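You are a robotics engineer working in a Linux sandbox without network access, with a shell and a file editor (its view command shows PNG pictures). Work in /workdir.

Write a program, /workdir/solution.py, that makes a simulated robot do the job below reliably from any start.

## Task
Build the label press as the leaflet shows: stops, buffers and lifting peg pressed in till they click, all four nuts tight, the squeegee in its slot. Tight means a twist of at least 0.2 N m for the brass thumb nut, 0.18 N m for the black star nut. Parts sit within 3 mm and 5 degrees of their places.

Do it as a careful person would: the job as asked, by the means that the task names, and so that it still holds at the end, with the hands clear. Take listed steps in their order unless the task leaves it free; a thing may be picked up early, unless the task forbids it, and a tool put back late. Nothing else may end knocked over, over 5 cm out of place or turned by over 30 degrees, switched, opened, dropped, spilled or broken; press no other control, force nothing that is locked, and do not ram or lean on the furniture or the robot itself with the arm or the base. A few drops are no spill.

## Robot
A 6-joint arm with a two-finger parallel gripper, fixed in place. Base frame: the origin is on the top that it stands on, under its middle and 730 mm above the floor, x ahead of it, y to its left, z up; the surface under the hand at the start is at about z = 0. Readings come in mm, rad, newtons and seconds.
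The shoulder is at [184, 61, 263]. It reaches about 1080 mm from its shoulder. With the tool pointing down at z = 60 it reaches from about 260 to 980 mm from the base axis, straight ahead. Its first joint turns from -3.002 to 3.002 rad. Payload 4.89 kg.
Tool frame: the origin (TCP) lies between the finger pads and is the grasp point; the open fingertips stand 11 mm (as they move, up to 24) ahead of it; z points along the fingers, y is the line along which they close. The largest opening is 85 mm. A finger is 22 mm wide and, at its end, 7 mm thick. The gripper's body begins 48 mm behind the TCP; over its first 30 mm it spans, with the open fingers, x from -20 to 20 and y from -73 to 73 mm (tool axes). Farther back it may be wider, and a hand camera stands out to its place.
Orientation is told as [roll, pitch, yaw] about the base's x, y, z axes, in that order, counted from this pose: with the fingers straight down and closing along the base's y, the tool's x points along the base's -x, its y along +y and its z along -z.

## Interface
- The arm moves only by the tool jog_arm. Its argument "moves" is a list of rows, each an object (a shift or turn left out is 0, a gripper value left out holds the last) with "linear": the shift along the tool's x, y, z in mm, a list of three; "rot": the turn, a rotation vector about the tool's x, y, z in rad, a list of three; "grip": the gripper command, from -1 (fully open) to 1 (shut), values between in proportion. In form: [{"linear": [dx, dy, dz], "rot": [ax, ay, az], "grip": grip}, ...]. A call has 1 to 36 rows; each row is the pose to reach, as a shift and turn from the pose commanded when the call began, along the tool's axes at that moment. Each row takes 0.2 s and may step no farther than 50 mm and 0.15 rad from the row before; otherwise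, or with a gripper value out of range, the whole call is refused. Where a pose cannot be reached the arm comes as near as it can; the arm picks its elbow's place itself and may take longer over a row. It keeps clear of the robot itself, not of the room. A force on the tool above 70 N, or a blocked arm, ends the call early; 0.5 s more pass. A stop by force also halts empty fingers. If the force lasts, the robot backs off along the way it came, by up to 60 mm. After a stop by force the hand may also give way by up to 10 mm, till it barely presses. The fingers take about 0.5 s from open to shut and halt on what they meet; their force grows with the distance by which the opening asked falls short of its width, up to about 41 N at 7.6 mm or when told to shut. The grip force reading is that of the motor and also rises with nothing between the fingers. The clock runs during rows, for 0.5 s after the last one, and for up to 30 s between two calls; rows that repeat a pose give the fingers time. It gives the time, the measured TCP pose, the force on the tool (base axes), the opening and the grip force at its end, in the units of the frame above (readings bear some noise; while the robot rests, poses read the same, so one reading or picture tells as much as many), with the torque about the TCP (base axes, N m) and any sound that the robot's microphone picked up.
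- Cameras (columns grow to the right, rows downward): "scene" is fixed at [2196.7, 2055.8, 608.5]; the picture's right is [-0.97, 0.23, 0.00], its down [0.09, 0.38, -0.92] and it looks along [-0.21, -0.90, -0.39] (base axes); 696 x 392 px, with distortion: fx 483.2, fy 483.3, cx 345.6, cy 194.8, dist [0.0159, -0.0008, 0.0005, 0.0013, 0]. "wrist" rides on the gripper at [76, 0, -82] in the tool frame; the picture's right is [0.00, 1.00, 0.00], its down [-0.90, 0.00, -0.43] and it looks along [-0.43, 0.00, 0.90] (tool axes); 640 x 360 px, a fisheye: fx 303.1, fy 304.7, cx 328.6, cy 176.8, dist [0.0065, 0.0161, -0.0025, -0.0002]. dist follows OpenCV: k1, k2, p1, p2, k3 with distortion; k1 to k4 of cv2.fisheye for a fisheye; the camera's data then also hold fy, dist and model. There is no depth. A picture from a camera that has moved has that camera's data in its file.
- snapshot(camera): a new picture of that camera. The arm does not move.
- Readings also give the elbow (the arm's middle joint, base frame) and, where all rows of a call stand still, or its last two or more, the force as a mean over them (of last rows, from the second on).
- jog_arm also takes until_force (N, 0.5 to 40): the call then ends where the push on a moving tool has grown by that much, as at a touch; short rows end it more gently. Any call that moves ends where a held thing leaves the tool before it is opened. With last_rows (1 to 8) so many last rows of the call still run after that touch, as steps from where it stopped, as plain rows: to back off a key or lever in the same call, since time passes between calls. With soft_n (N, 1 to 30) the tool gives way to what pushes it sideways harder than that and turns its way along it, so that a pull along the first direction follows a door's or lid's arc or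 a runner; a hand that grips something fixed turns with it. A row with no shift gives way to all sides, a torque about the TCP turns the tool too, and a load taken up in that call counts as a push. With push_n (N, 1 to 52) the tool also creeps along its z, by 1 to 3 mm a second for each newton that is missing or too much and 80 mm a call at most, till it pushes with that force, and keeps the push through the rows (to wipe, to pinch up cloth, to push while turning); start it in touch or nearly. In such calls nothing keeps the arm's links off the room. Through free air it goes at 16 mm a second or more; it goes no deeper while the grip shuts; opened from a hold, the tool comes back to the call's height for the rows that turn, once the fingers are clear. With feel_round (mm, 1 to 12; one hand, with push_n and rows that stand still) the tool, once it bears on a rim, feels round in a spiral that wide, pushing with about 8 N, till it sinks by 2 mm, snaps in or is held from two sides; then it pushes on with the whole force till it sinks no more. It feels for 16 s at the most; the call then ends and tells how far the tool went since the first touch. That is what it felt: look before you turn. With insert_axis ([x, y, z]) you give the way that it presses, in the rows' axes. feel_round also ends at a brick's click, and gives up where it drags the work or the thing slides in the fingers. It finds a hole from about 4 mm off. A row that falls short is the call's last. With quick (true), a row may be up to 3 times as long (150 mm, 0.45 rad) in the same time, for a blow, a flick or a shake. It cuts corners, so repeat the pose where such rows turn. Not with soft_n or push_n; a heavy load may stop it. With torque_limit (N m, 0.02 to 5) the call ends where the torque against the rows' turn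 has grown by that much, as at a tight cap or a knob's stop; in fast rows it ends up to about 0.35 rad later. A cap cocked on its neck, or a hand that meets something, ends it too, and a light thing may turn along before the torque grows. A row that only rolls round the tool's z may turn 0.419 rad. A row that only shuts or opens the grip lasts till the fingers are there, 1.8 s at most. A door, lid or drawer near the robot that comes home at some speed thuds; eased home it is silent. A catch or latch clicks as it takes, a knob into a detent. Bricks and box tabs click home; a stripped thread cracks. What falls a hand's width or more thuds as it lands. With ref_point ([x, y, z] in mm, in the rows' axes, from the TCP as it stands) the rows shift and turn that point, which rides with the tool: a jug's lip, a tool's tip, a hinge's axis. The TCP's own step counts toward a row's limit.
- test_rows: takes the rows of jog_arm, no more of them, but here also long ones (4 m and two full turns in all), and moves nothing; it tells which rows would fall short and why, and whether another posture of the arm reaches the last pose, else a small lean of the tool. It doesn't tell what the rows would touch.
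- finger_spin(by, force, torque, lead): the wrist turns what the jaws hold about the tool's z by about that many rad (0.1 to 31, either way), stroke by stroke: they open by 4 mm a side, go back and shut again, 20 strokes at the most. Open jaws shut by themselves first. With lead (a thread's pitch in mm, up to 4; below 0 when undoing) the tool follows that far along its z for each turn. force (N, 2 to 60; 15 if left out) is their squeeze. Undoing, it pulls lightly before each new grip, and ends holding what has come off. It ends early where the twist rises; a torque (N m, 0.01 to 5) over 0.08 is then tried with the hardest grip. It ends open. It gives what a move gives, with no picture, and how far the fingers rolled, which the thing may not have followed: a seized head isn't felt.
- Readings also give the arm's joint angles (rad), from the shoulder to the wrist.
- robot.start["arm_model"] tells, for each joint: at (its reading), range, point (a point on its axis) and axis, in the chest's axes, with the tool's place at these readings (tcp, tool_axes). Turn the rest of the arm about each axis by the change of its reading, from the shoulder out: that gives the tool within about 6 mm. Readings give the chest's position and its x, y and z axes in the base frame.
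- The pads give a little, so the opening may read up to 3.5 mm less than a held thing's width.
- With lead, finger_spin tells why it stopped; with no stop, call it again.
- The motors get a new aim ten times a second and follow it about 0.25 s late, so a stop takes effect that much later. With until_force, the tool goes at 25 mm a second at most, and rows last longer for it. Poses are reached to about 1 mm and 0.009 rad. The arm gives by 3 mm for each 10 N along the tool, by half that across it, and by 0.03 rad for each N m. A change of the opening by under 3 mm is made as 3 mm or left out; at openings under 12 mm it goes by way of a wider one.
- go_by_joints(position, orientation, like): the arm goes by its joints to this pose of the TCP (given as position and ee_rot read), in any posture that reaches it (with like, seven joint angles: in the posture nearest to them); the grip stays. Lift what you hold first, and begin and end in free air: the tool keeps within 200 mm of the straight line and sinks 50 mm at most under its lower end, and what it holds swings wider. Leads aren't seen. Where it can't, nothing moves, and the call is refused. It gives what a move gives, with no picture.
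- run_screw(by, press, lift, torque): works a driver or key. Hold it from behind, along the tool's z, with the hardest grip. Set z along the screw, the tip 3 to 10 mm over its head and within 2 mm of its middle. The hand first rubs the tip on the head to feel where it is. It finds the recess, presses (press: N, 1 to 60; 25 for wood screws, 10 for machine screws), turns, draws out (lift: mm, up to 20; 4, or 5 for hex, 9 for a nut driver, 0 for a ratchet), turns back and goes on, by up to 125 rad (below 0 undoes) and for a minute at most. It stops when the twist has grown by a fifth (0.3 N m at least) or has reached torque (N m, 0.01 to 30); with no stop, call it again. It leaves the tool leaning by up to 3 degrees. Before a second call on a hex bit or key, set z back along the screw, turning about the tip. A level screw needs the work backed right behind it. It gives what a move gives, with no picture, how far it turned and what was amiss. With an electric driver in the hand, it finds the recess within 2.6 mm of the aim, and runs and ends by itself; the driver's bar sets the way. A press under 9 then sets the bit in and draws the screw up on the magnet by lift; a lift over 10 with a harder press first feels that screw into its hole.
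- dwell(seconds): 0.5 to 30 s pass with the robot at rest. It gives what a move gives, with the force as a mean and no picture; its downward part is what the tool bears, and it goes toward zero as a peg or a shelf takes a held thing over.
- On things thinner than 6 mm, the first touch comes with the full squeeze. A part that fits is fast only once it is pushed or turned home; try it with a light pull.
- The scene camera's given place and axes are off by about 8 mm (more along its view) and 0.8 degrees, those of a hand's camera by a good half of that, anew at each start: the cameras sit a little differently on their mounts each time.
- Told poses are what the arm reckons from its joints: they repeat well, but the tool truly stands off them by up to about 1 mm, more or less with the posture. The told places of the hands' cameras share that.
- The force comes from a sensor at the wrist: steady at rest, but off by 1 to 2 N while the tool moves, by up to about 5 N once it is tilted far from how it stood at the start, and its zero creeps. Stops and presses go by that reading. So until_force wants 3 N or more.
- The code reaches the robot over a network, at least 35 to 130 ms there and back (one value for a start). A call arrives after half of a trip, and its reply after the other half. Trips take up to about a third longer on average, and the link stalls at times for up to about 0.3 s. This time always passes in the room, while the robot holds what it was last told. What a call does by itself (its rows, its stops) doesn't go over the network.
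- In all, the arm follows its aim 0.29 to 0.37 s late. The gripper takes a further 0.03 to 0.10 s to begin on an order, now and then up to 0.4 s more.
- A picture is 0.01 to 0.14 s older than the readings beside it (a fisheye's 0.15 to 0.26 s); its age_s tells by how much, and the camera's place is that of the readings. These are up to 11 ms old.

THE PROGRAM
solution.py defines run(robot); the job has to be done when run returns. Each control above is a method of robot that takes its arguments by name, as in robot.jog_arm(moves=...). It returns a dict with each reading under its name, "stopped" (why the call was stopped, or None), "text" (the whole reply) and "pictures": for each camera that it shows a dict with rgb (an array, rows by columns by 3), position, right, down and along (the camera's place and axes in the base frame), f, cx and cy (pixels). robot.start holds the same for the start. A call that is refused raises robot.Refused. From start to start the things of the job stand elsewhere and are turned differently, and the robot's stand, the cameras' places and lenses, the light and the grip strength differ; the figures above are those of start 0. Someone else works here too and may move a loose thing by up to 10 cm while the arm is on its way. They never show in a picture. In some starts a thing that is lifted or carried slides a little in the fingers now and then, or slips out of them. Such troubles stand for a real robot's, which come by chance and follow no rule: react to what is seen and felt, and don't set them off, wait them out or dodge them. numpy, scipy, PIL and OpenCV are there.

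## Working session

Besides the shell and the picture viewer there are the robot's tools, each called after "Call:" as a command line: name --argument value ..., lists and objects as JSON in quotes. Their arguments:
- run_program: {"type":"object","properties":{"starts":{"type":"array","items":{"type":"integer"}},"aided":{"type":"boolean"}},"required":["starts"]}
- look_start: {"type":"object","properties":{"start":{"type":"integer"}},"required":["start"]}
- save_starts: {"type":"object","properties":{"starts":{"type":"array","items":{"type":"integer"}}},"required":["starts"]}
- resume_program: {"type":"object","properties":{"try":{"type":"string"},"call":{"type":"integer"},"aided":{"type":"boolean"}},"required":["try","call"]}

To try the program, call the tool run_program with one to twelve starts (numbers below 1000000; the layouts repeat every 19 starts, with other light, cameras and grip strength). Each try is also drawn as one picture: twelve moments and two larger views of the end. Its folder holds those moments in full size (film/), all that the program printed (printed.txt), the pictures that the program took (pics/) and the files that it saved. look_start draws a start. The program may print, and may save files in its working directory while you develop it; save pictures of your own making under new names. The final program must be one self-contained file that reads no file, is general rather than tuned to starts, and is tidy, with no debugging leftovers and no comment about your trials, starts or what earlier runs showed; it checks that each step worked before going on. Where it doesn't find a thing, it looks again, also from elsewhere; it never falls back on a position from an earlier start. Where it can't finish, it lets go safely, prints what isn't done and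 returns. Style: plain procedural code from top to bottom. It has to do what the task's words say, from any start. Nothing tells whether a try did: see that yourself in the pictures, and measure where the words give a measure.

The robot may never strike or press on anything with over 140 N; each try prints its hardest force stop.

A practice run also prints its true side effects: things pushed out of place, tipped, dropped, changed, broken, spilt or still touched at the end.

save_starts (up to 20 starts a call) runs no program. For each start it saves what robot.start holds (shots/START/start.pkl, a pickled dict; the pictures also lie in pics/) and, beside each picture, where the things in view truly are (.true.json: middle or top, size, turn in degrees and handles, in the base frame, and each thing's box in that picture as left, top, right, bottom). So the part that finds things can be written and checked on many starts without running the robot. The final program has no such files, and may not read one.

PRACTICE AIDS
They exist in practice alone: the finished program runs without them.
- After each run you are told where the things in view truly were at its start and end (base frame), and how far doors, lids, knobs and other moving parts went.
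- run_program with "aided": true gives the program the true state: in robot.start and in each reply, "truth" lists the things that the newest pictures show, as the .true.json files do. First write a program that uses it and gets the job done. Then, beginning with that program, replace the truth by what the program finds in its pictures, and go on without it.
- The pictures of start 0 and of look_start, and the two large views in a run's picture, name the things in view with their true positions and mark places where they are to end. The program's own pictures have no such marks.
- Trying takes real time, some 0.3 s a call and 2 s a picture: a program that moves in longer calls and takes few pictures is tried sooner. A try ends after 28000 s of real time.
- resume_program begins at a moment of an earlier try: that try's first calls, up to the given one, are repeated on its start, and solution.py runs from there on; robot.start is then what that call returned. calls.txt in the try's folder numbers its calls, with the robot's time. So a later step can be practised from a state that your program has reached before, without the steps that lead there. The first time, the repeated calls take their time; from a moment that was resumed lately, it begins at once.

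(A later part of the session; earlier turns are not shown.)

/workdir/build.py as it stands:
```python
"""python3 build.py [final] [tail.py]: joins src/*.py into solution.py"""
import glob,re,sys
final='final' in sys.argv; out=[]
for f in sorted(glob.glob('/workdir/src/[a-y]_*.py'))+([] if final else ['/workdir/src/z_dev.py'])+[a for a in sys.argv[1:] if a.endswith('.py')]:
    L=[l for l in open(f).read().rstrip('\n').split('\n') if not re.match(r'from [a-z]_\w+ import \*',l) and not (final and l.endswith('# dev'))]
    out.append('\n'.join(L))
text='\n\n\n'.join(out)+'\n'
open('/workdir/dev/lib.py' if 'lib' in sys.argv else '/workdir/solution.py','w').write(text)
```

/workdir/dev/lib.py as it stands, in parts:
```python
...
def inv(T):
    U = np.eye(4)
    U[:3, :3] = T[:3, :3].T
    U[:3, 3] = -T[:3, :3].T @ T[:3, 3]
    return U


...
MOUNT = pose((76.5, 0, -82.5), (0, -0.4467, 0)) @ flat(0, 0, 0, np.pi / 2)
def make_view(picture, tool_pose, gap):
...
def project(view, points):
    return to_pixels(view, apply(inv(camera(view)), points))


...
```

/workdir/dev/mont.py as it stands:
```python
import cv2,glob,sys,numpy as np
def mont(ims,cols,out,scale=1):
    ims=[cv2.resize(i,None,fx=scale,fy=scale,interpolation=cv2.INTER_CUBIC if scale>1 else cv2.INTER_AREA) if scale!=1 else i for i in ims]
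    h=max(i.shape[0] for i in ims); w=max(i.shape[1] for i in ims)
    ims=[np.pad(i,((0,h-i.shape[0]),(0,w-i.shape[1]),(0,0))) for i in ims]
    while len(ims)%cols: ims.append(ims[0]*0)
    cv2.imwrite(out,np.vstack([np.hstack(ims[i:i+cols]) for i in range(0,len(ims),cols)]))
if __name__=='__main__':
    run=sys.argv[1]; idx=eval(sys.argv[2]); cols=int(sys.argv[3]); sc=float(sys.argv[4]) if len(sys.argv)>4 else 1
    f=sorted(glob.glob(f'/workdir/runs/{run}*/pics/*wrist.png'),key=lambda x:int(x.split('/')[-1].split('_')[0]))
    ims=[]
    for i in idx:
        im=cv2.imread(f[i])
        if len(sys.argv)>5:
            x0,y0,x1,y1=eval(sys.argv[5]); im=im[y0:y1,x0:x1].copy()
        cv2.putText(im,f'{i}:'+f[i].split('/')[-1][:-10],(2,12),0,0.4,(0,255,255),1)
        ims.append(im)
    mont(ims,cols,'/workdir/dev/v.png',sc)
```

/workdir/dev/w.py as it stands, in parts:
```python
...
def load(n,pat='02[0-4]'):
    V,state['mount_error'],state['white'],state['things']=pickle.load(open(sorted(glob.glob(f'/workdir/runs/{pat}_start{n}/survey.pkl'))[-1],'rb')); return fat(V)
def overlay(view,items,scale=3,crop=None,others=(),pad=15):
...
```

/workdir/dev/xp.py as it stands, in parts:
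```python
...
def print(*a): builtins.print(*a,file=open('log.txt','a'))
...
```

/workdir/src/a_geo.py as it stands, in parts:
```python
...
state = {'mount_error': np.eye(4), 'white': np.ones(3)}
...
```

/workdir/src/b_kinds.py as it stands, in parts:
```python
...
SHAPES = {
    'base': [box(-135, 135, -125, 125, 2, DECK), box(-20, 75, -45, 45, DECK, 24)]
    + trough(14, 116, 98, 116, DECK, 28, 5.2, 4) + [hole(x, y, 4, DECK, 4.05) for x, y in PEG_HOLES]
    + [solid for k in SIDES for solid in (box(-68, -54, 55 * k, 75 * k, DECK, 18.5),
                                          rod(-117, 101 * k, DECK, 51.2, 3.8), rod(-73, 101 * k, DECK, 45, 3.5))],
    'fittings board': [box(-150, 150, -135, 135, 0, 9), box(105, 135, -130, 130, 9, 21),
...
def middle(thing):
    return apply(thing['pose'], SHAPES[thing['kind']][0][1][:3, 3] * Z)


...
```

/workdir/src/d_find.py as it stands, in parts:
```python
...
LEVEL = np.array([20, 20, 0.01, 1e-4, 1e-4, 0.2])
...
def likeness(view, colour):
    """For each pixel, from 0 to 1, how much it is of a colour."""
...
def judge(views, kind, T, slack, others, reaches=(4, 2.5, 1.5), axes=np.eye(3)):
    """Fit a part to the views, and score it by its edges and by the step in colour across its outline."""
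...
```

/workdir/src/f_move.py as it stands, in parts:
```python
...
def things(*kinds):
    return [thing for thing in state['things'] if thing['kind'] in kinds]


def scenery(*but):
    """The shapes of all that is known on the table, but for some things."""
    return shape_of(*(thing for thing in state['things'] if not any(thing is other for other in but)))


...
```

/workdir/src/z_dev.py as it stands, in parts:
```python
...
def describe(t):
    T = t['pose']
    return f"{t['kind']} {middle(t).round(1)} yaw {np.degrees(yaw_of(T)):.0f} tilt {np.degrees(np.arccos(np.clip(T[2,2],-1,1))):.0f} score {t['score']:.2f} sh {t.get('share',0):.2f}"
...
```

```bash
cd /workdir && cat src/h_plan.py src/i_job.py
```

```text
from g_world import *
# ---------------------------------------------------------------- choosing a grip

OPENING = 7
MAP_CORNER, MAP_SIZE = np.array([0, -1200]), np.array([900, 1600])

# Where the fingers may take hold of each part: a solid, and the axis along which they close on it.
HANDLES = {
    **{kind: [(SHAPES[kind][0], Y)] for kind in NUTS + ('squeegee',)},
    **{kind: [(SHAPES[kind][0], Y), (SHAPES[kind][-1], Y), (box(-3, 3, -3, 3, *length), Z)]
       for kind, length in zip(PEGS, ((-8.7, 11), (-8.7, 12.7), (-9.5, 23.7)))},
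    'shim': [(SHAPES['shim'][0], axis) for axis in (X, Y)],
    'keeper': [(SHAPES['keeper'][0], axis) for axis in (X, Y, Z)],
    'block': [(box(-33, 33, -13, 13, 0, 14.8), axis) for axis in (X, Y)],
    'hinge bar': [(box(-9.7, 9.7, -85, 85, 8, 19.7), X)],
    'screen': list(zip(SHAPES['screen'][1:5], (Y, Y, X, X))),
    'strip': [(SHAPES['strip'][0], axis) for axis in (X, Z)],
}


def symmetries(kind):
    """The turns that leave a part as it was."""
    if kind in ROUND:
        return [flat(0, 0, 0, k * np.pi / 12) for k in range(24)]
    axes = (Z, X, Y) if kind in ('shim', 'keeper', 'strip') else (Z,) if kind in ('block', 'squeegee') else ()
    return [np.eye(4)] + [pose(turn=np.pi * axis) for axis in axes]


@functools.lru_cache(None)
def hand_points(width):
    """Points on the fingers' ends, on their links and on the hand's body, as the hand opens from a grip."""
    fingers = moved(finger_shape(width + OPENING), pose((0, 0, fingertip(width) - fingertip(width + OPENING))))
    ends = [(sort, place @ pose(-np.sign(place[1, 3]) * Y), half + Y) for sort, place, half in fingers[:2]]
    ends = skin(ends, 3.7)
    is_low = ends[:, 2] > fingertip(width) - 20
    return ends[is_low], np.r_[ends[~is_low][::4], skin(fingers[2:], 9)], skin(HAND_BODY, 16)


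@functools.lru_cache(None)
def grips(kind):
    """The ways to grip a part: the tool's poses in its frame, the widths between the pads, and what each costs."""
    found = []
    for (sort, place, half), across in HANDLES[kind]:
        width, (a, b) = 2 * half @ across, [axis for axis in (X, Y, Z) if axis @ across == 0]
        if sort == 'rod':
            face = apply(place, grid([0], [0], np.arange(0.25 - half[2], half[2], 0.5)))
            ideal, angles = min(len(face), 20), np.arange(13)
            slides, depths = (1.3, 2.6, 4, 6, 8, 9.5, 11), (2, 3, 3.7, 4.4, 5.2, 6, 7, 8.5, 10, 12, 14)
        else:
            face = apply(place, grid(*(np.arange(0.5 - h, h) if h else [0] for h in half * (1 - across))))
            ideal, angles = np.minimum(np.sort([2 * half @ a, 2 * half @ b]), (15, 20)).prod(), np.arange(1 if kind in PEGS else 24)
            slides, depths = (4, 8, 13, 22, 35, 48, 60), (4, 5.5, 7, 8.5, 10, 12, 14, 16)
        hand = np.concatenate(hand_points(width))
        for angle, slide in grid(angles * np.pi / 12, np.r_[0, slides, np.negative(slides)]):
            along = np.cos(angle) * b + np.sin(angle) * a
            side = np.cross(across, along)
            under = face[np.abs((face - place[:3, 3]) @ side - slide) < 10]
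            for depth in depths if len(under) else ():
                tip = (under @ along).min() - 0.4 + depth
                touch = under[under @ along < tip]
                G = np.eye(4)
                G[:3, :3] = np.c_[side, across, along]
                G[:3, 3] = place[:3, 3] + slide * side + (tip - fingertip(width) - place[:3, 3] @ along) * along
                if len(touch) < 0.4 * ideal or distances(SHAPES[kind], apply(G, hand)).min() < 1.2:
                    continue
                off_centre = (touch.mean(0) - G[:3, 3]) @ side
                cost = 9 * max(1 - len(touch) / ideal, 0) ** 2 + 0.02 * off_centre ** 2 + 0.04 * size(touch.mean(0)[:2])
                cost += 0.02 * width + 0.5 * abs(np.sin(2 * angle)) + 0.5 * max(5 - depth, 0)
                found += [(G @ flat(0, 0, 0, flip), width, cost) for flip in (0, np.pi)]
    return tuple(np.array(column) for column in zip(*found))


def height_maps(shape):
    """For each of some distances, a map of the highest surface within that distance of each point of the bench."""
    top = np.zeros(MAP_SIZE, np.float32)
    for points in sorted(map(hull, solids(shape)), key=lambda points: points[:, 2].max()):
        outline = cv2.convexHull(np.int32(16 * (points[:, :2] - MAP_CORNER)[:, ::-1]))
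        cv2.fillConvexPoly(top, outline, points[:, 2].max(), shift=4)
    return {r: cv2.dilate(top, cv2.getStructuringElement(cv2.MORPH_ELLIPSE if r < 5 else cv2.MORPH_RECT, (2 * r + 1,) * 2))
            for r in (0, 1, 2, 4, 8, 35)}


def placed(poses, points):
    return np.float32(points) @ np.float32(poses[:, :3, :3]).transpose(0, 2, 1) + np.float32(poses[:, None, :3, 3])


def sunk(points, *maps):
    """For each map and set of points, how far the lowest of the points is under the map's surface."""
    cells = np.clip(np.int32(points[..., :2] - MAP_CORNER + 0.5), 0, MAP_SIZE - 1)
    return [(top[cells[..., 0], cells[..., 1]] - points[..., 2]).max(1) for top in maps]


def crowding(poses, widths, maps, allowance, roll=0.0):
    """What it costs to put the hand at each pose, with the last joint near an angle, and by how much it has to
    stay higher, within an allowance."""
    lean, slant = np.arccos(np.clip(-poses[:, 2, 2], -1, 1)), np.arcsin(np.clip(np.abs(poses[:, 2, 1]), 0, 1))
    cost, lift = np.full(len(poses), np.inf), np.zeros(len(poses))
    for width in np.unique(widths):
        ends, links, body = hand_points(width)
        chosen = np.flatnonzero((lean < 1.15) & (slant < 0.7) & (widths == width))
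        chosen = chosen[sunk(placed(poses[chosen], ends[::7]), maps[1])[0] + 0.9 <= allowance]
        tight, close, clear = sunk(placed(poses[chosen], ends), maps[1], maps[2], maps[4])
        links_tight, links_clear = sunk(placed(poses[chosen], links), maps[4], maps[8])
        need = np.max([tight + 0.9, links_tight + 1.5, sunk(placed(poses[chosen], body), maps[8])[0] + 4, 0 * tight], 0)
        T = poses[chosen]
        T[:, 2, 3] += need
        reached, rolls, arm = arm_at(T)
        spare = np.minimum(room(arm) - LINK, room(placed(T, HAND_OUTLINE)) - 6)
        is_fine = (need <= allowance) & reached & (spare > 2) & (sunk(arm, maps[35])[0] < -LINK - 4)
        cost[chosen] = np.where(is_fine, 0.4 * need + 1.5 * (close > need) + 0.6 * (clear > need) + 0.5 * (links_clear > need)
                                + 0.4 * np.maximum(tight + 2 - need, 0) + 0.06 * (rolls - roll) ** 2
                                + 0.15 * np.maximum(15 - spare, 0), np.inf)
        lift[chosen] = need
    return cost + 1.5 * lean ** 2 + 4 * slant ** 2, lift


def ways_to_hold(part, T, usable, allowance, roll=0.0):
    """For each usable grip, the best of the turns of a part at T that look alike: its cost, the turn, and the lift."""
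    kind, (G, widths, _) = part['kind'], grips(part['kind'])
    maps, turns = height_maps(scenery(part, *things('leaflet'))), np.array(symmetries(kind))
    if kind in ROUND:
        turns = flat(0, 0, 0, np.arctan2(T[2, 1], T[2, 0])) @ turns
    costs, lifts = np.full((len(turns), len(G)), np.inf), np.zeros((len(turns), len(G)))
    for k, turn in enumerate(turns):
        costs[k, usable], lifts[k, usable] = crowding(T @ turn @ G[usable], widths[usable], maps, allowance, roll)
    choice = costs.argmin(0), np.arange(len(G))
    return costs[choice], turns[choice[0]], lifts[choice]


def plan_picks(part):
    return ways_to_hold(part, part['pose'], slice(None), 0.6)


def plan_move(part, picks, place, allowance, to_spin=False):
    """The best of the picks with which to put a part at a place, or None; it may be let go above the place by an
    allowance. A nut that is to be spun has to be held along the tool's axis."""
    G, widths, total = grips(part['kind'])
    total = total + picks[0]
    if to_spin:
        total[(G[:, 2, 2] > -0.999) | (size(G[:, :2, 3]) > 0.1)] = np.inf
    if not np.isfinite(total.min()):
        return None
    costs, turns, lifts = ways_to_hold(part, place, np.isfinite(total), allowance, -0.3 * to_spin)
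    j = (total + 1.3 * costs).argmin()
    if not np.isfinite(costs[j]):
        return None
    return {'spin': picks[1][j], 'rise': picks[2][j], 'grip': G[j], 'width': widths[j],
            'place': place, 'turn': turns[j], 'lift': lifts[j], 'cost': total[j] + 1.3 * costs[j]}


def rack_places(part):
    """The rack's empty holes, those with the most room round them first."""
    others = [middle(thing) for thing in loose(*PARTS) if thing is not part] + [1e3 * Z]
    places = [board['pose'] @ pose((x, y, 21)) for board in things('fittings board') for x, y in RACK_HOLES]
    room = [size(others - T[:3, 3]).min() for T in places]
    return [places[i] for i in np.argsort(room)[::-1] if room[i] > 20]


def flat_places(part):
    """The ways to lay a part on the roomiest spot of the boards."""
    kind, span = part['kind'], span_of(part['kind'])
    top = height_maps(scenery(part, *things('leaflet')))[0][::4, ::4]

    def highest(field, reach):
        return cv2.dilate(field, cv2.getStructuringElement(cv2.MORPH_ELLIPSE, (2 * int(reach / 4) + 1,) * 2))

    spots = grid(*map(range, top.shape)) * 4 + MAP_CORNER
    is_flat = (highest(top, span + 14) + highest(-top, span + 14) < 1) & (np.abs(top - 9) < 2)
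    cost = sum(highest(top, span + reach) - top for reach in (25, 45, 80)).ravel() + 0.25 * np.abs(spots[:, 0] - 480)
    cost += 100 * (size(spots - FOOT[:2]) < 330)
    cost = np.where(is_flat.ravel(), cost + 0.02 * size(spots - part['pose'][:2, 3]), np.inf)
    if not np.isfinite(cost.min()):
        return []
    spot = np.r_[spots[cost.argmin()], top.ravel()[cost.argmin()]]
    ways = sorted(rests(kind)[kind in PEGS:], key=lambda T: -T[2, 2])
    return [flat(*spot, yaw) @ rest for rest in ways for yaw in ((1.6, -1.6, 3.1, 0) if kind in ROUND else (1.6, 0, 0.8, -0.8))]


def plan_way(part, goal, halts):
    """The first move of a part toward its goal, or None; it may be put down on the way so many times."""
    kind, picks = part['kind'], plan_picks(part)
    plan = plan_move(part, picks, goal, ENTRY[kind][1], kind in NUTS)
    if plan or halts == 0:
        return plan
    for place in (rack_places(part)[:3] if kind in PEGS else []) + (flat_places(part) if halts > (kind in PEGS) else []):
        plan = plan_move(part, picks, place, ENTRY[kind][1] if kind in PEGS and place[2, 2] > 0.9 else 1.5)
        if plan:
            was, part['pose'] = part['pose'], place
            onward = plan_way(part, goal, halts - 1)
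            part['pose'] = was
            if onward:
                return plan
    return None
from h_plan import *
# ---------------------------------------------------------------- handling a part

def measure(part, views, slack, reaches=(6, 4, 2.5, 1.5), axes=np.eye(3), least=SURE):
    """Correct a part's pose by some views; tells whether it is where it was."""
    seen = judge(views, part['kind'], part['pose'], slack, near(scenery(part), middle(part), 160), reaches, axes)
    note('   measure', part['kind'], seen['pose'][:3, 3] - part['pose'][:3, 3], turn_of(seen['pose'] @ inv(part['pose'])) * 1000, seen['score'], seen['share'])  # dev
    is_there = seen['score'] > least or PARTS[part['kind']][1] == 'light' and seen['share'] > 0.55
    if is_there:
        part['pose'] = seen['pose']
    return is_there


def lower(T, force=5.0):
    """Go gently to T or till the hand meets something; tells how far it stayed above T."""
    go(T, pace=3, rest=1, until_force=force)
    return tool()[2, 3] - T[2, 3]


def rise(height):
    go(shifted(tool(), height * Z), pace=15, rest=1)


def is_held(plan):
    return -4.5 < state['reading']['finger_gap'] - plan['width'] < 2


def take(part, plan):
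    """Grip a part where a last look shows it."""
    def pick(height):
        return shifted(part['pose'] @ plan['grip'], (plan['rise'] + height) * Z)

    part['pose'] = part['pose'] @ plan['spin']
    set_gap(plan['width'] + OPENING)
    top = corners(shape_of(part))[:, 2].max()
    above = top - corners(moved(finger_shape(plan['width'])[:2], pick(0)))[:, 2].min()
    travel(pick(above + 30))
    if not measure(part, [look()], (3, 3, 0.3, 0.02, 0.02, 0.08)):
        raise Mishap(f"the {part['kind']} is not where it was")
    go(pick(above + 3), pace=15, rest=0, until_force=10)
    short = lower(pick(0), 6)
    note('   pick short', short, state['reading']['contact_force'])  # dev
    if short > 2.5:
        raise Mishap(f"the fingers did not get down beside the {part['kind']}")
    if short > 0.8:
        rise(0.8)
    set_gap(0)
    note('   gap', state['reading']['finger_gap'], plan['width'], state['reading']['contact_force'])  # dev
    if not is_held(plan):
        raise Mishap(f"the fingers did not get the {part['kind']}")
    state['held'] = {'part': part, 'hold': inv(tool()) @ part['pose'], 'from': tool(), **plan}


def load():
    return corners(moved(SHAPES[state['held']['part']['kind']], state['held']['hold']))


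def follow_hand():
    """Bring the held part's pose up to date."""
    held = state['held']
    held['part']['pose'] = tool() @ held['hold']
    if not is_held(held):
        raise Mishap(f"the {held['part']['kind']} slipped out of the fingers")


def aim(group, host):
    """Measure the held part and what it goes on in one view."""
    held, view = state['held'], look()
    follow_hand()
    if not refit([view], group):
        raise Mishap(f"the {group[0]['kind']} is not where it was")
    if host is not group[0]:
        measure(host, [view], (0.7, 0.7, 0.1, 0.002, 0.002, 0.01), (2.5, 1.5))
    axes = tool()[:3, :3]
    if not (measure(held['part'], [view], (1, 1, 0.15, 0.01, 0.01, 0.02), (4, 2.5, 1.5), axes, 0.2)
            or measure(held['part'], [view], (5, 1, 5, 0.02, 0.2, 0.02), (14, 9, 6, 4, 2.5, 1.5), axes)):
        raise Mishap(f"the {held['part']['kind']} has shifted in the fingers")
    held['hold'] = inv(tool()) @ held['part']['pose']


def fit_in(group, host):
    """Carry the held part to its place on a host that is one of a group, and lower it in."""
    held = state['held']
    kind, on_host = held['part']['kind'], inv(host['pose']) @ held['place'] @ held['turn']
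    entry, allowance = ENTRY[kind]
    depth = entry - 2.2 if kind in NUTS else held['lift']

    def over(height, aside=(0, 0)):
        return shifted(host['pose'] @ on_host @ inv(held['hold']), (*aside, height))

    travel(over(entry + 14), load())
    rings = [radius * np.array([np.cos(a), np.sin(a)]) for radius, count in ((1, 6), (2, 10)) for a in np.arange(count) * 2 * np.pi / count]
    for attempt, aside in enumerate([(0, 0)] * 2 + rings):
        if attempt < 2:
            aim(group, host)
        go(over(entry + 2, aside), pace=6, until_force=10)
        left = lower(over(depth - 0.7, aside)) + depth - 0.7
        note('   fit_in', attempt, aside, 'left', left, 'depth', depth, state['reading']['contact_force'], state['reading']['moment'])  # dev
        follow_hand()
        if left < max(depth + 1.2, allowance + 0.5):
            return
        if left > entry + 1:  # The part has slid down in the fingers.
            held['hold'] = inv(tool()) @ shifted(held['part']['pose'], (entry - left) * Z)
        rise(max(entry - left, 0) + (2 if attempt else 14))
    raise Mishap(f'the {kind} does not go in')


def set_down(T):
    """Carry the held part to where the tool is at T, and lower it till it rests."""
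    travel(shifted(T, 12 * Z), load())
    lower(T, 4)
    follow_hand()


def let_go():
    held, state['held'] = state['held'], None
    set_gap(held['width'] + OPENING)
    rise(45)


def tighten(nut):
    """Spin the held nut down its stud till it is tight."""
    start = tool()[2, 3]
    for _ in range(6):
        stopped = call('finger_spin', by=31, lead=PITCH[nut['kind']], torque=0.3)
        note('   spin', tool()[2, 3] - start, state['reading']['text'][:200])  # dev
        if stopped:
            break
    nut['pose'] = shifted(nut['pose'], (tool()[2, 3] - start) * Z)
    nut['tight'] = 'torque asked' in (stopped or '')


def touch(part):
    """Put the shut fingertips on the top of a part."""
    points = corners(shape_of(part))
    spot = np.r_[middle(part)[:2], points[:, 2].max()]
    poses = np.array([hand_pose(spot, yaw, lean) @ pose(-fingertip(0) * Z) for yaw in np.arange(24) * np.pi / 12 for lean in (0, 0.25)])
    cost, _ = crowding(poses, np.zeros(len(poses)), height_maps(scenery(part, *things('leaflet'))), 2)
    if not np.isfinite(cost.min()):
        raise Mishap(f"the fingertips cannot get at the {part['kind']}")
    T = poses[(cost + 0.1 * size(poses[:, :3, 0] - tool()[:3, 0])).argmin()]
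    set_gap(0)
    travel(shifted(T, 8 * Z))
    lower(shifted(T, -8 * Z), 4)


def press_in(peg):
    """Press a peg that stands in its hole till it clicks."""
    touch(peg)
    for _ in range(12):
        if state['clicked'] or size(state['reading']['contact_force']) > 50:
            break
        go(shifted(tool(), -3 * Z), rest=1)
    note('   pressed', state['clicked'], state['reading']['contact_force'], tool()[2, 3])  # dev
    rise(60)
    if not state['clicked']:
        raise Mishap(f"the {peg['kind']} did not click")


def nudge(part):
    """Draw a part out from between its neighbours with the fingertips."""
    points, maps = inside_of(part['kind'], part['pose']), height_maps(scenery(part))
    points[:, 2] = bottom(part['kind'], part['pose']) + 2
    ways = [flat(0, 0, 0, k * np.pi / 8)[:3, 0] for k in range(16)]
    way = min(ways, key=lambda way: 1e4 * (not on_table(middle(part) + 20 * way, 12)) + sum(
        np.sum(np.array(sunk((points + step * way)[:, None], maps[2], maps[8])) > 0) for step in (-6, 4, 8, 12, 16, 20) if step > 0))
    touch(part)
    note('   nudge', way, state['reading']['contact_force'])  # dev
    go(shifted(tool(), -1.5 * Z), shifted(tool(), 20 * way - 1.5 * Z), pace=2.5, until_force=15)
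    rise(30)
    search(part['kind'], middle(part) + 15 * way)


# ---------------------------------------------------------------- the job

def is_at(part, goal):
    """Whether a part is at its place; a peg or a nut may still have to go down."""
    kind = part['kind']
    off = inv(goal) @ part['pose']
    turn = size(swing(Z, off[:3, 2])) if kind in ROUND else min(size(turn_of(off @ alike)) for alike in symmetries(kind))
    shift = apply(inv(goal), middle(part)) - middle({'kind': kind, 'pose': np.eye(4)})
    return size(shift[:2]) < 2.8 and -2 < shift[2] < (9 if kind in ROUND else 2) and turn < (0.2 if kind in ROUND else 0.08)


def advance(part, host, place):
    """Take a part one move nearer to its place on its host."""
    kind, goal = part['kind'], host['pose'] @ pose(place)
    plan = plan_way(part, goal, 2)
    note('  plan', describe(part), plan and ('goal' if plan['place'] is goal else plan['place'][:3, 3], plan['cost'], plan['width'], plan['lift']))  # dev
    if plan is None:
        return nudge(part)
    was_there = is_at(part, goal)
    take(part, plan)
    if plan['place'] is goal:
        if not was_there:
            fit_in(press_so_far(), host)
        if kind in NUTS:
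            tighten(part)
    elif kind in PEGS and plan['place'][2, 2] > 0.9:
        fit_in(things('fittings board'), things('fittings board')[0])
    else:
        set_down(shifted(plan['place'] @ plan['turn'] @ inv(state['held']['hold']), plan['lift'] * Z))
    let_go()
    view = look()
    if plan['place'] is goal:
        refit([view], press_so_far())
    part['pose'] = (host['pose'] @ pose(place) if plan['place'] is goal else plan['place']) @ plan['turn']
    if not measure(part, [view], (0.6, 0.6, 3, 0.02, 0.02, 0.02) if plan['place'] is goal else (3, 3, 0.3, 0.02, 0.02, 0.1)):
        raise Mishap(f'the {kind} is not where it was put')


def recover(part):
    """Put back what the hand holds, and look where the press and a part are."""
    held = state.get('held')
    if held and is_held(held):
        set_down(held['from'])
    if held:
        part['pose'] = tool() @ held['hold']
        let_go()
    else:
        set_gap(state['reading']['finger_gap'] + 4)
    check_fixture(press_so_far())
    reach = span_of(part['kind']) + 45
    views = look_over(middle(part), (reach, reach), max(2.3 * reach, 175))
    if not measure(part, views, (2, 2, 2, 0.05, 0.05, 0.05), least=0.45):
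        search(part['kind'], middle(part), views)


def do_step(kind, host_kind, place):
    """Bring a part to its place and make it fast there; tells whether that was done."""
    host = next(thing for thing in press_so_far() if thing['kind'] == host_kind)
    part, state['clicked'], upset = {'kind': kind, 'pose': pose((*BENCH[0], 0))}, False, False
    for _ in range(14):
        try:
            if upset or not loose(kind):
                recover(part)
            upset, goal = False, host['pose'] @ pose(place)
            if not loose(kind):
                return False
            part = max(loose(kind), key=lambda thing: 9 * is_at(thing, goal) + thing['pose'][2, 2] + thing['score'])
            if not is_at(part, goal) or kind in NUTS and not part.get('tight'):
                advance(part, host, place)
                continue
            if kind in PEGS:
                press_in(part)
                part['pose'] = host['pose'] @ pose(place)
            part['built'] = True
            return True
        except Mishap as mishap:
            print(f'{kind}: {mishap}')
            note('  MISHAP', mishap)  # dev
            upset = True
    return False


def run(robot):
    state.update(robot=robot, reading=robot.start, things=[])
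    done = 0
    try:
        survey()
        for step in STEPS:
            note('STEP', done, step); save(done)  # dev
            if not do_step(*step):
                break
            done += 1
    except (Mishap, robot.Refused) as trouble:
        print(trouble)
    if state.get('held'):
        lower(shifted(tool(), -tool()[2, 3] * Z))
        let_go()
    go(raised(tool(), height=150), pace=20)
    print('The press is built.' if done == len(STEPS) else 'Not done: ' + ', '.join(step[0] for step in STEPS[done:]))
    note('END', done)  # dev
```

```bash
cd /workdir && cat dev/lg.sh dev/pics.py dev/sub.py; bash dev/lg.sh 025_start22 "STEP 18" 70; cat runs/025_start22/printed.txt | tail; ls runs/025_start22
```

```text
# lg.sh RUN FROM_PATTERN N [grep -v pattern]
f=$(ls -d /workdir/runs/${1}*|head -1)
sed -E -e 's/stopped jog_arm stopped in row [0-9]+: the force on the tool changed by as much as was asked[^[]*/FORCE /' -e 's/np\.float64\((-?[0-9]+\.[0-9])[0-9e-]*\)/\1/g' -e 's/^\[ *[0-9]+s /[/' -e 's/ +/ /g' $f/log.txt | grep -v "${4:-FORCE }" | awk -v p="$2" '$0~p{f=1} f' | head -$3 | cut -c1-200
import cv2,glob,sys
sys.path.insert(0,'/workdir/dev')
from mont import mont
# pics.py "[(run,p),...]" cols scale [crop]
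ims=[]
for run,p in eval(sys.argv[1]):
    f=sorted(glob.glob(f'/workdir/runs/{run}*/pics/*wrist.png'),key=lambda x:int(x.split('/')[-1].split('_')[0]))
    im=cv2.imread(f[p])
    if len(sys.argv)>4: x0,y0,x1,y1=eval(sys.argv[4]); im=im[y0:y1,x0:x1].copy()
    im=cv2.resize(im,None,fx=float(sys.argv[3]),fy=float(sys.argv[3]),interpolation=cv2.INTER_CUBIC)
    cv2.putText(im,f'{run} {p}',(2,12),0,0.4,(0,255,255),1); ims.append(im)
mont(ims,int(sys.argv[2]),'/workdir/dev/v.png')
def sub(f,a,b,n=1):
    f='/workdir/src/'+f; s=open(f).read(); assert s.count(a)==n,(f,s.count(a),a); open(f,'w').write(s.replace(a,b))
def between(f,a,b,new):
    f='/workdir/src/'+f; s=open(f).read(); i=s.index(a); j=s.index(b,i) if b else len(s); open(f,'w').write(s[:i]+new+s[j:])
[c452 p96] STEP 18 ('lifting peg', 'screen', (84, 0, 18))
[c452 p96] plan lifting peg [560.9 -28.8 39.1] yaw -0 tilt 0 score 0.59 sh 0.61 ('goal', 0.4, 22.0, -0.0)
[c456 p97] measure lifting peg [-0.02 0.04 -0.01] [ 0.83 -0.75 -0. ] 0.6 0.62
[c458 p97] pick short 0.69 [-0.5, -0.5, -0.7]
[c459 p97] gap 22.0 22.0 [-0.5, -0.7, -0.8]
[c463 p98] refit base [-0.7 -0.09 0.16] [ 0.22 0.47 -5.86] 0.56
[c463 p98] measure screen [ 0.02 -0. -0.01] [ 0.16 -0.37 0.49] 0.64 0.93
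[c463 p98] measure lifting peg [ 0.03 -0.16 0. ] [ 1.67 1.01 -0.02] 0.5 0.55
[c465 p98] fit_in 0 (0, 0) left 6.25 depth -0.0 [-0.1, -1.4, -2.1] [0.11, -0.01, -0.03]
[c467 p99] refit base [ 0.06 -2.04 0.57] [ 0.96 -0.29 -5.42] 0.58
[c467 p99] measure screen [-0.05 -0.33 0. ] [0.12 0.03 1.31] 0.09 0.27
[c467 p99] measure lifting peg [-0.55 0.33 -0. ] [ 0.29 -0.04 -0. ] 0.33 0.39
[c469 p99] fit_in 1 (0, 0) left 5.04 depth -0.0 [-2.1, -2.8, -0.4] [-0.05, 0.01, -0.03]
[c472 p100] refit base [-0.11 0.39 -0.39] [0.14 2.19 0.76] 0.82
[c472 p100] measure lifting peg [ 0.4 -0.13 2.91] [ 2.66 5.91 -0.06] 0.7 0.73
[c479 p100] stopped jog_arm stopped in row 2: the force on the tool passed its limit at 70 N (the readings are from after the stop); the commanded pose is now the measured one [498.3, -328.6, 92.5] [0
[c479 p100] pressed True [0.0, -1.9, 0.8] 92.5
[c480 p100] STEP 19 ('squeegee', 'base', (65, 107, 14.0))
[c480 p100] plan squeegee [ 361.1 -635. 61. ] yaw 0 tilt 0 score 0.46 sh 0.72 ('goal', 0.4, 15.4, -0.0)
[c483 p101] measure squeegee [-0.06 -0.02 -0.03] [ -0.62 -7.33 -17.86] 0.32 0.51
[c483 p101] MISHAP the squeegee is not where it was
[c488 p103] refit base [ 0.07 0.16 -0.5 ] [-0.93 -0.82 0.21] 0.8
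[c492 p105] measure squeegee [ 0.07 -1.93 -4.42] [-32.1 -3.52 -2.75] 0.18 0.35
[c492 p105] search squeegee [ 361.13 -634.98] 90.08 []
[c500 p109] search squeegee [ 361.13 -634.98] 195.08 []
[c508 p113] search squeegee [ 319.62 -678. ] 185.08 []
[c516 p117] search squeegee [ 529.62 -678.1 ] 185.08 []
[c524 p121] search squeegee [ 319.73 -438. ] 185.08 []
[c532 p125] search squeegee [ 529.73 -438.1 ] 185.08 []
[c541 p129] search squeegee [ 319.5 -918. ] 185.08 []
[c552 p133] search squeegee [ 529.5 -918.1] 185.08 []
[c560 p137] search squeegee [ 319.85 -198. ] 185.08 []
[c568 p141] search squeegee [ 529.85 -198.1 ] 185.08 []
[c576 p145] search squeegee [319.97 42. ] 185.08 []
[c584 p149] search squeegee [529.97 41.9 ] 185.08 []
[c585 p149] END 19
stop: the hand was stopped as it rose
thumb nut: the hand was stopped as it rose
squeegee: the squeegee is not where it was
Not done: squeegee
calls.txt
film
film.png
log.txt
pics
printed.txt
solution.py
state_0.pkl
state_1.pkl
state_10.pkl
state_11.pkl
state_12.pkl
state_13.pkl
state_14.pkl
state_15.pkl
state_16.pkl
state_17.pkl
state_18.pkl
state_19.pkl
state_2.pkl
state_3.pkl
state_4.pkl
state_5.pkl
state_6.pkl
state_7.pkl
state_8.pkl
state_9.pkl
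```

```bash
cd /workdir && python3 dev/pics.py "[('025_start22',97),('025_start22',98),('025_start22',99),('025_start22',100),('025_start22',103),('025_start22',104)]" 2 1.3; cat runs/025_start22/calls.txt | sed -n 470,482p | cut -c1-250
```

```text
470 1421.2 s jog_arm
471 1422.8 s jog_arm
472 1422.9 s snapshot
473 1424.6 s jog_arm
474 1426.0 s jog_arm
475 1427.5 s jog_arm
476 1428.7 s jog_arm
477 1429.8 s jog_arm
478 1431.0 s jog_arm
479 1432.0 s jog_arm
480 1433.8 s jog_arm
481 1435.8 s jog_arm
482 1438.8 s jog_arm
```

View /workdir/dev/v.png

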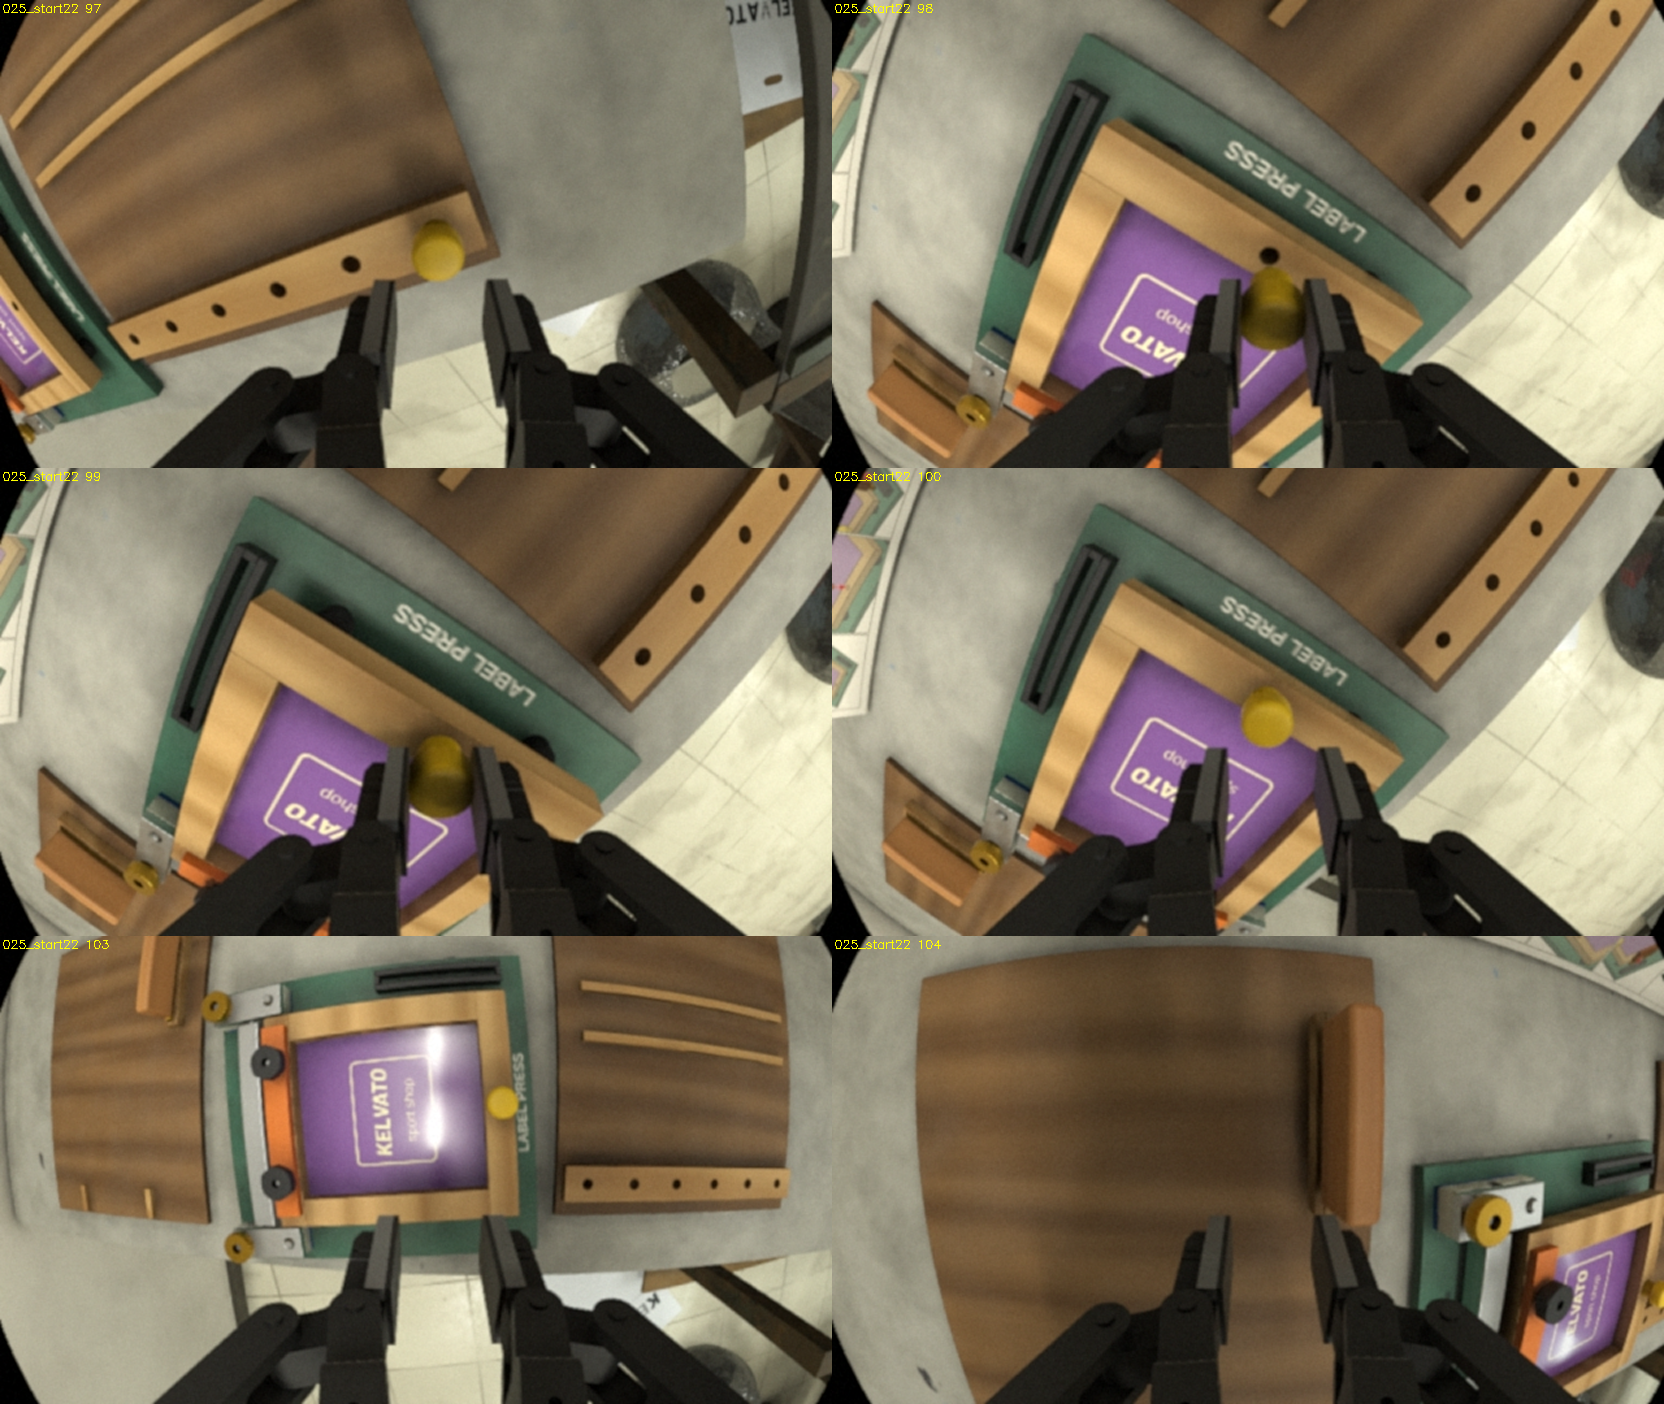

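```bash
cd /workdir && cat dev/w.py; ls runs/025_start22/pics | sed -n '200,212p'; cat runs/025_start22/pics/$(ls runs/025_start22/pics | grep json | sed -n 100p); python3 - <<'E'
import json,glob
for n in range(19):
    for f in glob.glob(f'/workdir/shots/{n}/pics/*scene*.true.json'):
        d=json.load(open(f))
        d=d if isinstance(d,list) else d.get('things',d)
        for t in d:
            if 'squeegee' in json.dumps(t)[:80]: print(n,json.dumps(t)[:260])
E
```

```text
import sys,glob; sys.path.insert(0,'/workdir/dev')
import subprocess; subprocess.run('cd /workdir; python3 build.py lib',shell=True) if 'nobuild' not in sys.argv else None
from lib import *
from mont import mont
def load(n,pat='02[0-4]'):
    V,state['mount_error'],state['white'],state['things']=pickle.load(open(sorted(glob.glob(f'/workdir/runs/{pat}_start{n}/survey.pkl'))[-1],'rb')); return fat(V)
def overlay(view,items,scale=3,crop=None,others=(),pad=15):
    im=cv2.resize(np.clip(view['rgb'],0,255).astype(np.uint8)[:,:,::-1],None,fx=scale,fy=scale,interpolation=cv2.INTER_CUBIC).copy()
    allp=[np.zeros((0,2))]
    for shape,T in items:
        p,px,n,_=visible_edges(view,shape,T,others); allp.append(px)
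        for q in px: cv2.circle(im,(int(round((q[0]+.5)*scale-.5)),int(round((q[1]+.5)*scale-.5))),1 if scale>2 else 0,(0,255,0),-1)
    if crop:
        a=np.concatenate(allp)
        if len(a)==0: return im[:10,:10]
        x0,y0=np.maximum(a.min(0)-pad,0).astype(int); x1,y1=(a.max(0)+pad).astype(int)
        im=im[y0*scale:y1*scale,x0*scale:x1*scale]
    return im
515_wrist.png
519_wrist.json
519_wrist.png
524_wrist.json
524_wrist.png
535_wrist.json
535_wrist.png
538_wrist.json
538_wrist.png
540_wrist.json
540_wrist.png
542_wrist.json
542_wrist.png
{"position": [448.2, -267.0, 186.5], "right": [0.7821, 0.6231, -0.0127], "down": [0.5685, -0.7048, 0.4243], "along": [0.2554, -0.3391, -0.9055], "f": 303.1, "cx": 328.6, "cy": 176.8, "fy": 304.7, "dist": [0.0065, 0.0161, -0.0025, -0.0002], "model": "fisheye", "age_s": 0.249}0 {"name": "small squeegee", "centre": [354.0, -532.0, 38.0], "size": [16.0, 90.0, 58.0], "yaw": 93.0, "tilt": 0, "foot_top_z": [9.0, 67.0], "box": [534, 79, 549, 88]}
1 {"name": "small squeegee", "centre": [337.0, -598.0, 38.0], "size": [16.0, 90.0, 58.0], "yaw": 95.0, "tilt": 0, "foot_top_z": [9.0, 67.0], "box": [518, 74, 531, 80]}
2 {"name": "small squeegee", "centre": [387.0, -700.0, 38.0], "size": [16.0, 90.0, 58.0], "yaw": -102.0, "tilt": 0, "foot_top_z": [9.0, 67.0], "box": [542, 88, 560, 99]}
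3 {"name": "small squeegee", "centre": [362.0, -634.0, 38.0], "size": [16.0, 90.0, 58.0], "yaw": 90.0, "tilt": 0, "foot_top_z": [9.0, 67.0], "box": [562, 108, 580, 115]}
4 {"name": "small squeegee", "centre": [371.0, -656.0, 38.0], "size": [16.0, 90.0, 58.0], "yaw": 88.0, "tilt": 0, "foot_top_z": [9.0, 67.0], "box": [556, 166, 571, 172]}
5 {"name": "small squeegee", "centre": [358.0, -671.0, 38.0], "size": [16.0, 90.0, 58.0], "yaw": 89.0, "tilt": 0, "foot_top_z": [9.0, 67.0], "box": [427, 72, 437, 79]}
6 {"name": "small squeegee", "centre": [303.0, -654.0, 38.0], "size": [16.0, 90.0, 58.0], "yaw": 95.0, "tilt": 0, "foot_top_z": [9.0, 67.0], "box": [471, 120, 484, 128]}
7 {"name": "small squeegee", "centre": [363.0, -626.0, 38.0], "size": [16.0, 90.0, 58.0], "yaw": 87.0, "tilt": 0, "foot_top_z": [9.0, 67.0], "box": [430, 72, 440, 79]}
8 {"name": "small squeegee", "centre": [387.0, -660.0, 38.0], "size": [16.0, 90.0, 58.0], "yaw": 59.0, "tilt": 0, "foot_top_z": [9.0, 67.0], "box": [286, 79, 298, 88]}
9 {"name": "small squeegee", "centre": [320.0, -656.0, 38.0], "size": [16.0, 90.0, 58.0], "yaw": 81.0, "tilt": 0, "foot_top_z": [9.0, 67.0], "box": [444, 76, 455, 82]}
10 {"name": "small squeegee", "centre": [362.0, -634.0, 38.0], "size": [16.0, 90.0, 58.0], "yaw": 90.0, "tilt": 0, "foot_top_z": [9.0, 67.0], "box": [437, 72, 448, 79]}
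11 {"name": "small squeegee", "centre": [335.0, -557.0, 38.0], "size": [16.0, 90.0, 58.0], "yaw": 102.0, "tilt": 0, "foot_top_z": [9.0, 67.0], "box": [506, 74, 517, 81]}
12 {"name": "small squeegee", "centre": [392.0, -653.0, 38.0], "size": [16.0, 90.0, 58.0], "yaw": -91.0, "tilt": 0, "foot_top_z": [9.0, 67.0], "box": [407, 123, 418, 133]}
13 {"name": "small squeegee", "centre": [381.0, -685.0, 38.0], "size": [16.0, 90.0, 58.0], "yaw": 96.0, "tilt": 0, "foot_top_z": [9.0, 67.0], "box": [542, 134, 555, 142]}
14 {"name": "small squeegee", "centre": [418.0, -677.0, 38.0], "size": [16.0, 90.0, 58.0], "yaw": 113.0, "tilt": 0, "foot_top_z": [9.0, 67.0], "box": [501, 130, 512, 141]}
15 {"name": "small squeegee", "centre": [360.0, -523.0, 38.0], "size": [16.0, 90.0, 58.0], "yaw": 93.0, "tilt": 0, "foot_top_z": [9.0, 67.0], "box": [561, 70, 577, 78]}
16 {"name": "small squeegee", "centre": [362.0, -634.0, 38.0], "size": [16.0, 90.0, 58.0], "yaw": 90.0, "tilt": 0, "foot_top_z": [9.0, 67.0], "box": [499, 71, 513, 77]}
17 {"name": "small squeegee", "centre": [374.0, -630.0, 38.0], "size": [16.0, 90.0, 58.0], "yaw": -135.0, "tilt": 0, "foot_top_z": [9.0, 67.0], "box": [485, 65, 498, 76]}
18 {"name": "small squeegee", "centre": [371.0, -557.0, 38.0], "size": [16.0, 90.0, 58.0], "yaw": 87.0, "tilt": 0, "foot_top_z": [9.0, 67.0], "box": [436, 73, 447, 79]}
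```

```bash
cd /workdir && cat >> dev/w.py <<'E'
import json
def run_view(run,p,gap=30):
    f=sorted(glob.glob(f'/workdir/runs/{run}*/pics/*wrist.png'),key=lambda x:int(x.split('/')[-1].split('_')[0]))[p]
    pic=json.load(open(f[:-3]+'json')); pic['rgb']=cv2.imread(f)[:,:,::-1]
    v=make_view(pic,np.eye(4),gap); return make_view(pic,v['told']@inv(MOUNT),gap)
def run_state(run,step):
    state.update(pickle.load(open(glob.glob(f'/workdir/runs/{run}*/state_{step}.pkl')[0],'rb')))
E
cat > dev/q1.py <<'E'
from w import *
run_state('025_start22',19)
sq=things('squeegee')[0]; print(describe(sq))
ims=[]
for p,g in ((101,22),(104,26),(105,26)):
    v=run_view('025_start22',p,g)
    ims.append(overlay(v,[(SHAPES['squeegee'],sq['pose'])],3,True,scenery(sq),25))
    j=judge([v],'squeegee',sq['pose'],LEVEL,scenery(sq)); print(describe(j),j['contrast'])
    l=likeness(v,'tan'); px=project(v,middle(sq)+15*Z).astype(int); print([c[px[1],px[0]] for c in v['hsv']])
    ims.append(cv2.cvtColor((l*255).astype(np.uint8),cv2.COLOR_GRAY2BGR))
mont(ims,2,'/workdir/dev/v.png')
E
cd dev && python3 q1.py
```

```text
squeegee [ 361.1 -635.    61. ] yaw 0 tilt 0 score 0.46 sh 0.72
squeegee [ 361.1 -635.    60.9] yaw -1 tilt 0 score 0.31 sh 0.50 0.39303140000276615
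[np.float32(24.258045), np.float32(0.45140213), np.float32(1.3616)]
squeegee [ 360.9 -637.2   61. ] yaw 0 tilt 0 score 0.30 sh 0.54 0.3056679072074725
[np.float32(24.275208), np.float32(0.45211306), np.float32(1.67354)]
squeegee [ 363.7 -635.5   61. ] yaw -4 tilt 0 score 0.06 sh 0.15 0.1575866700887778
[np.float32(27.74138), np.float32(0.49363536), np.float32(1.7238357)]
```

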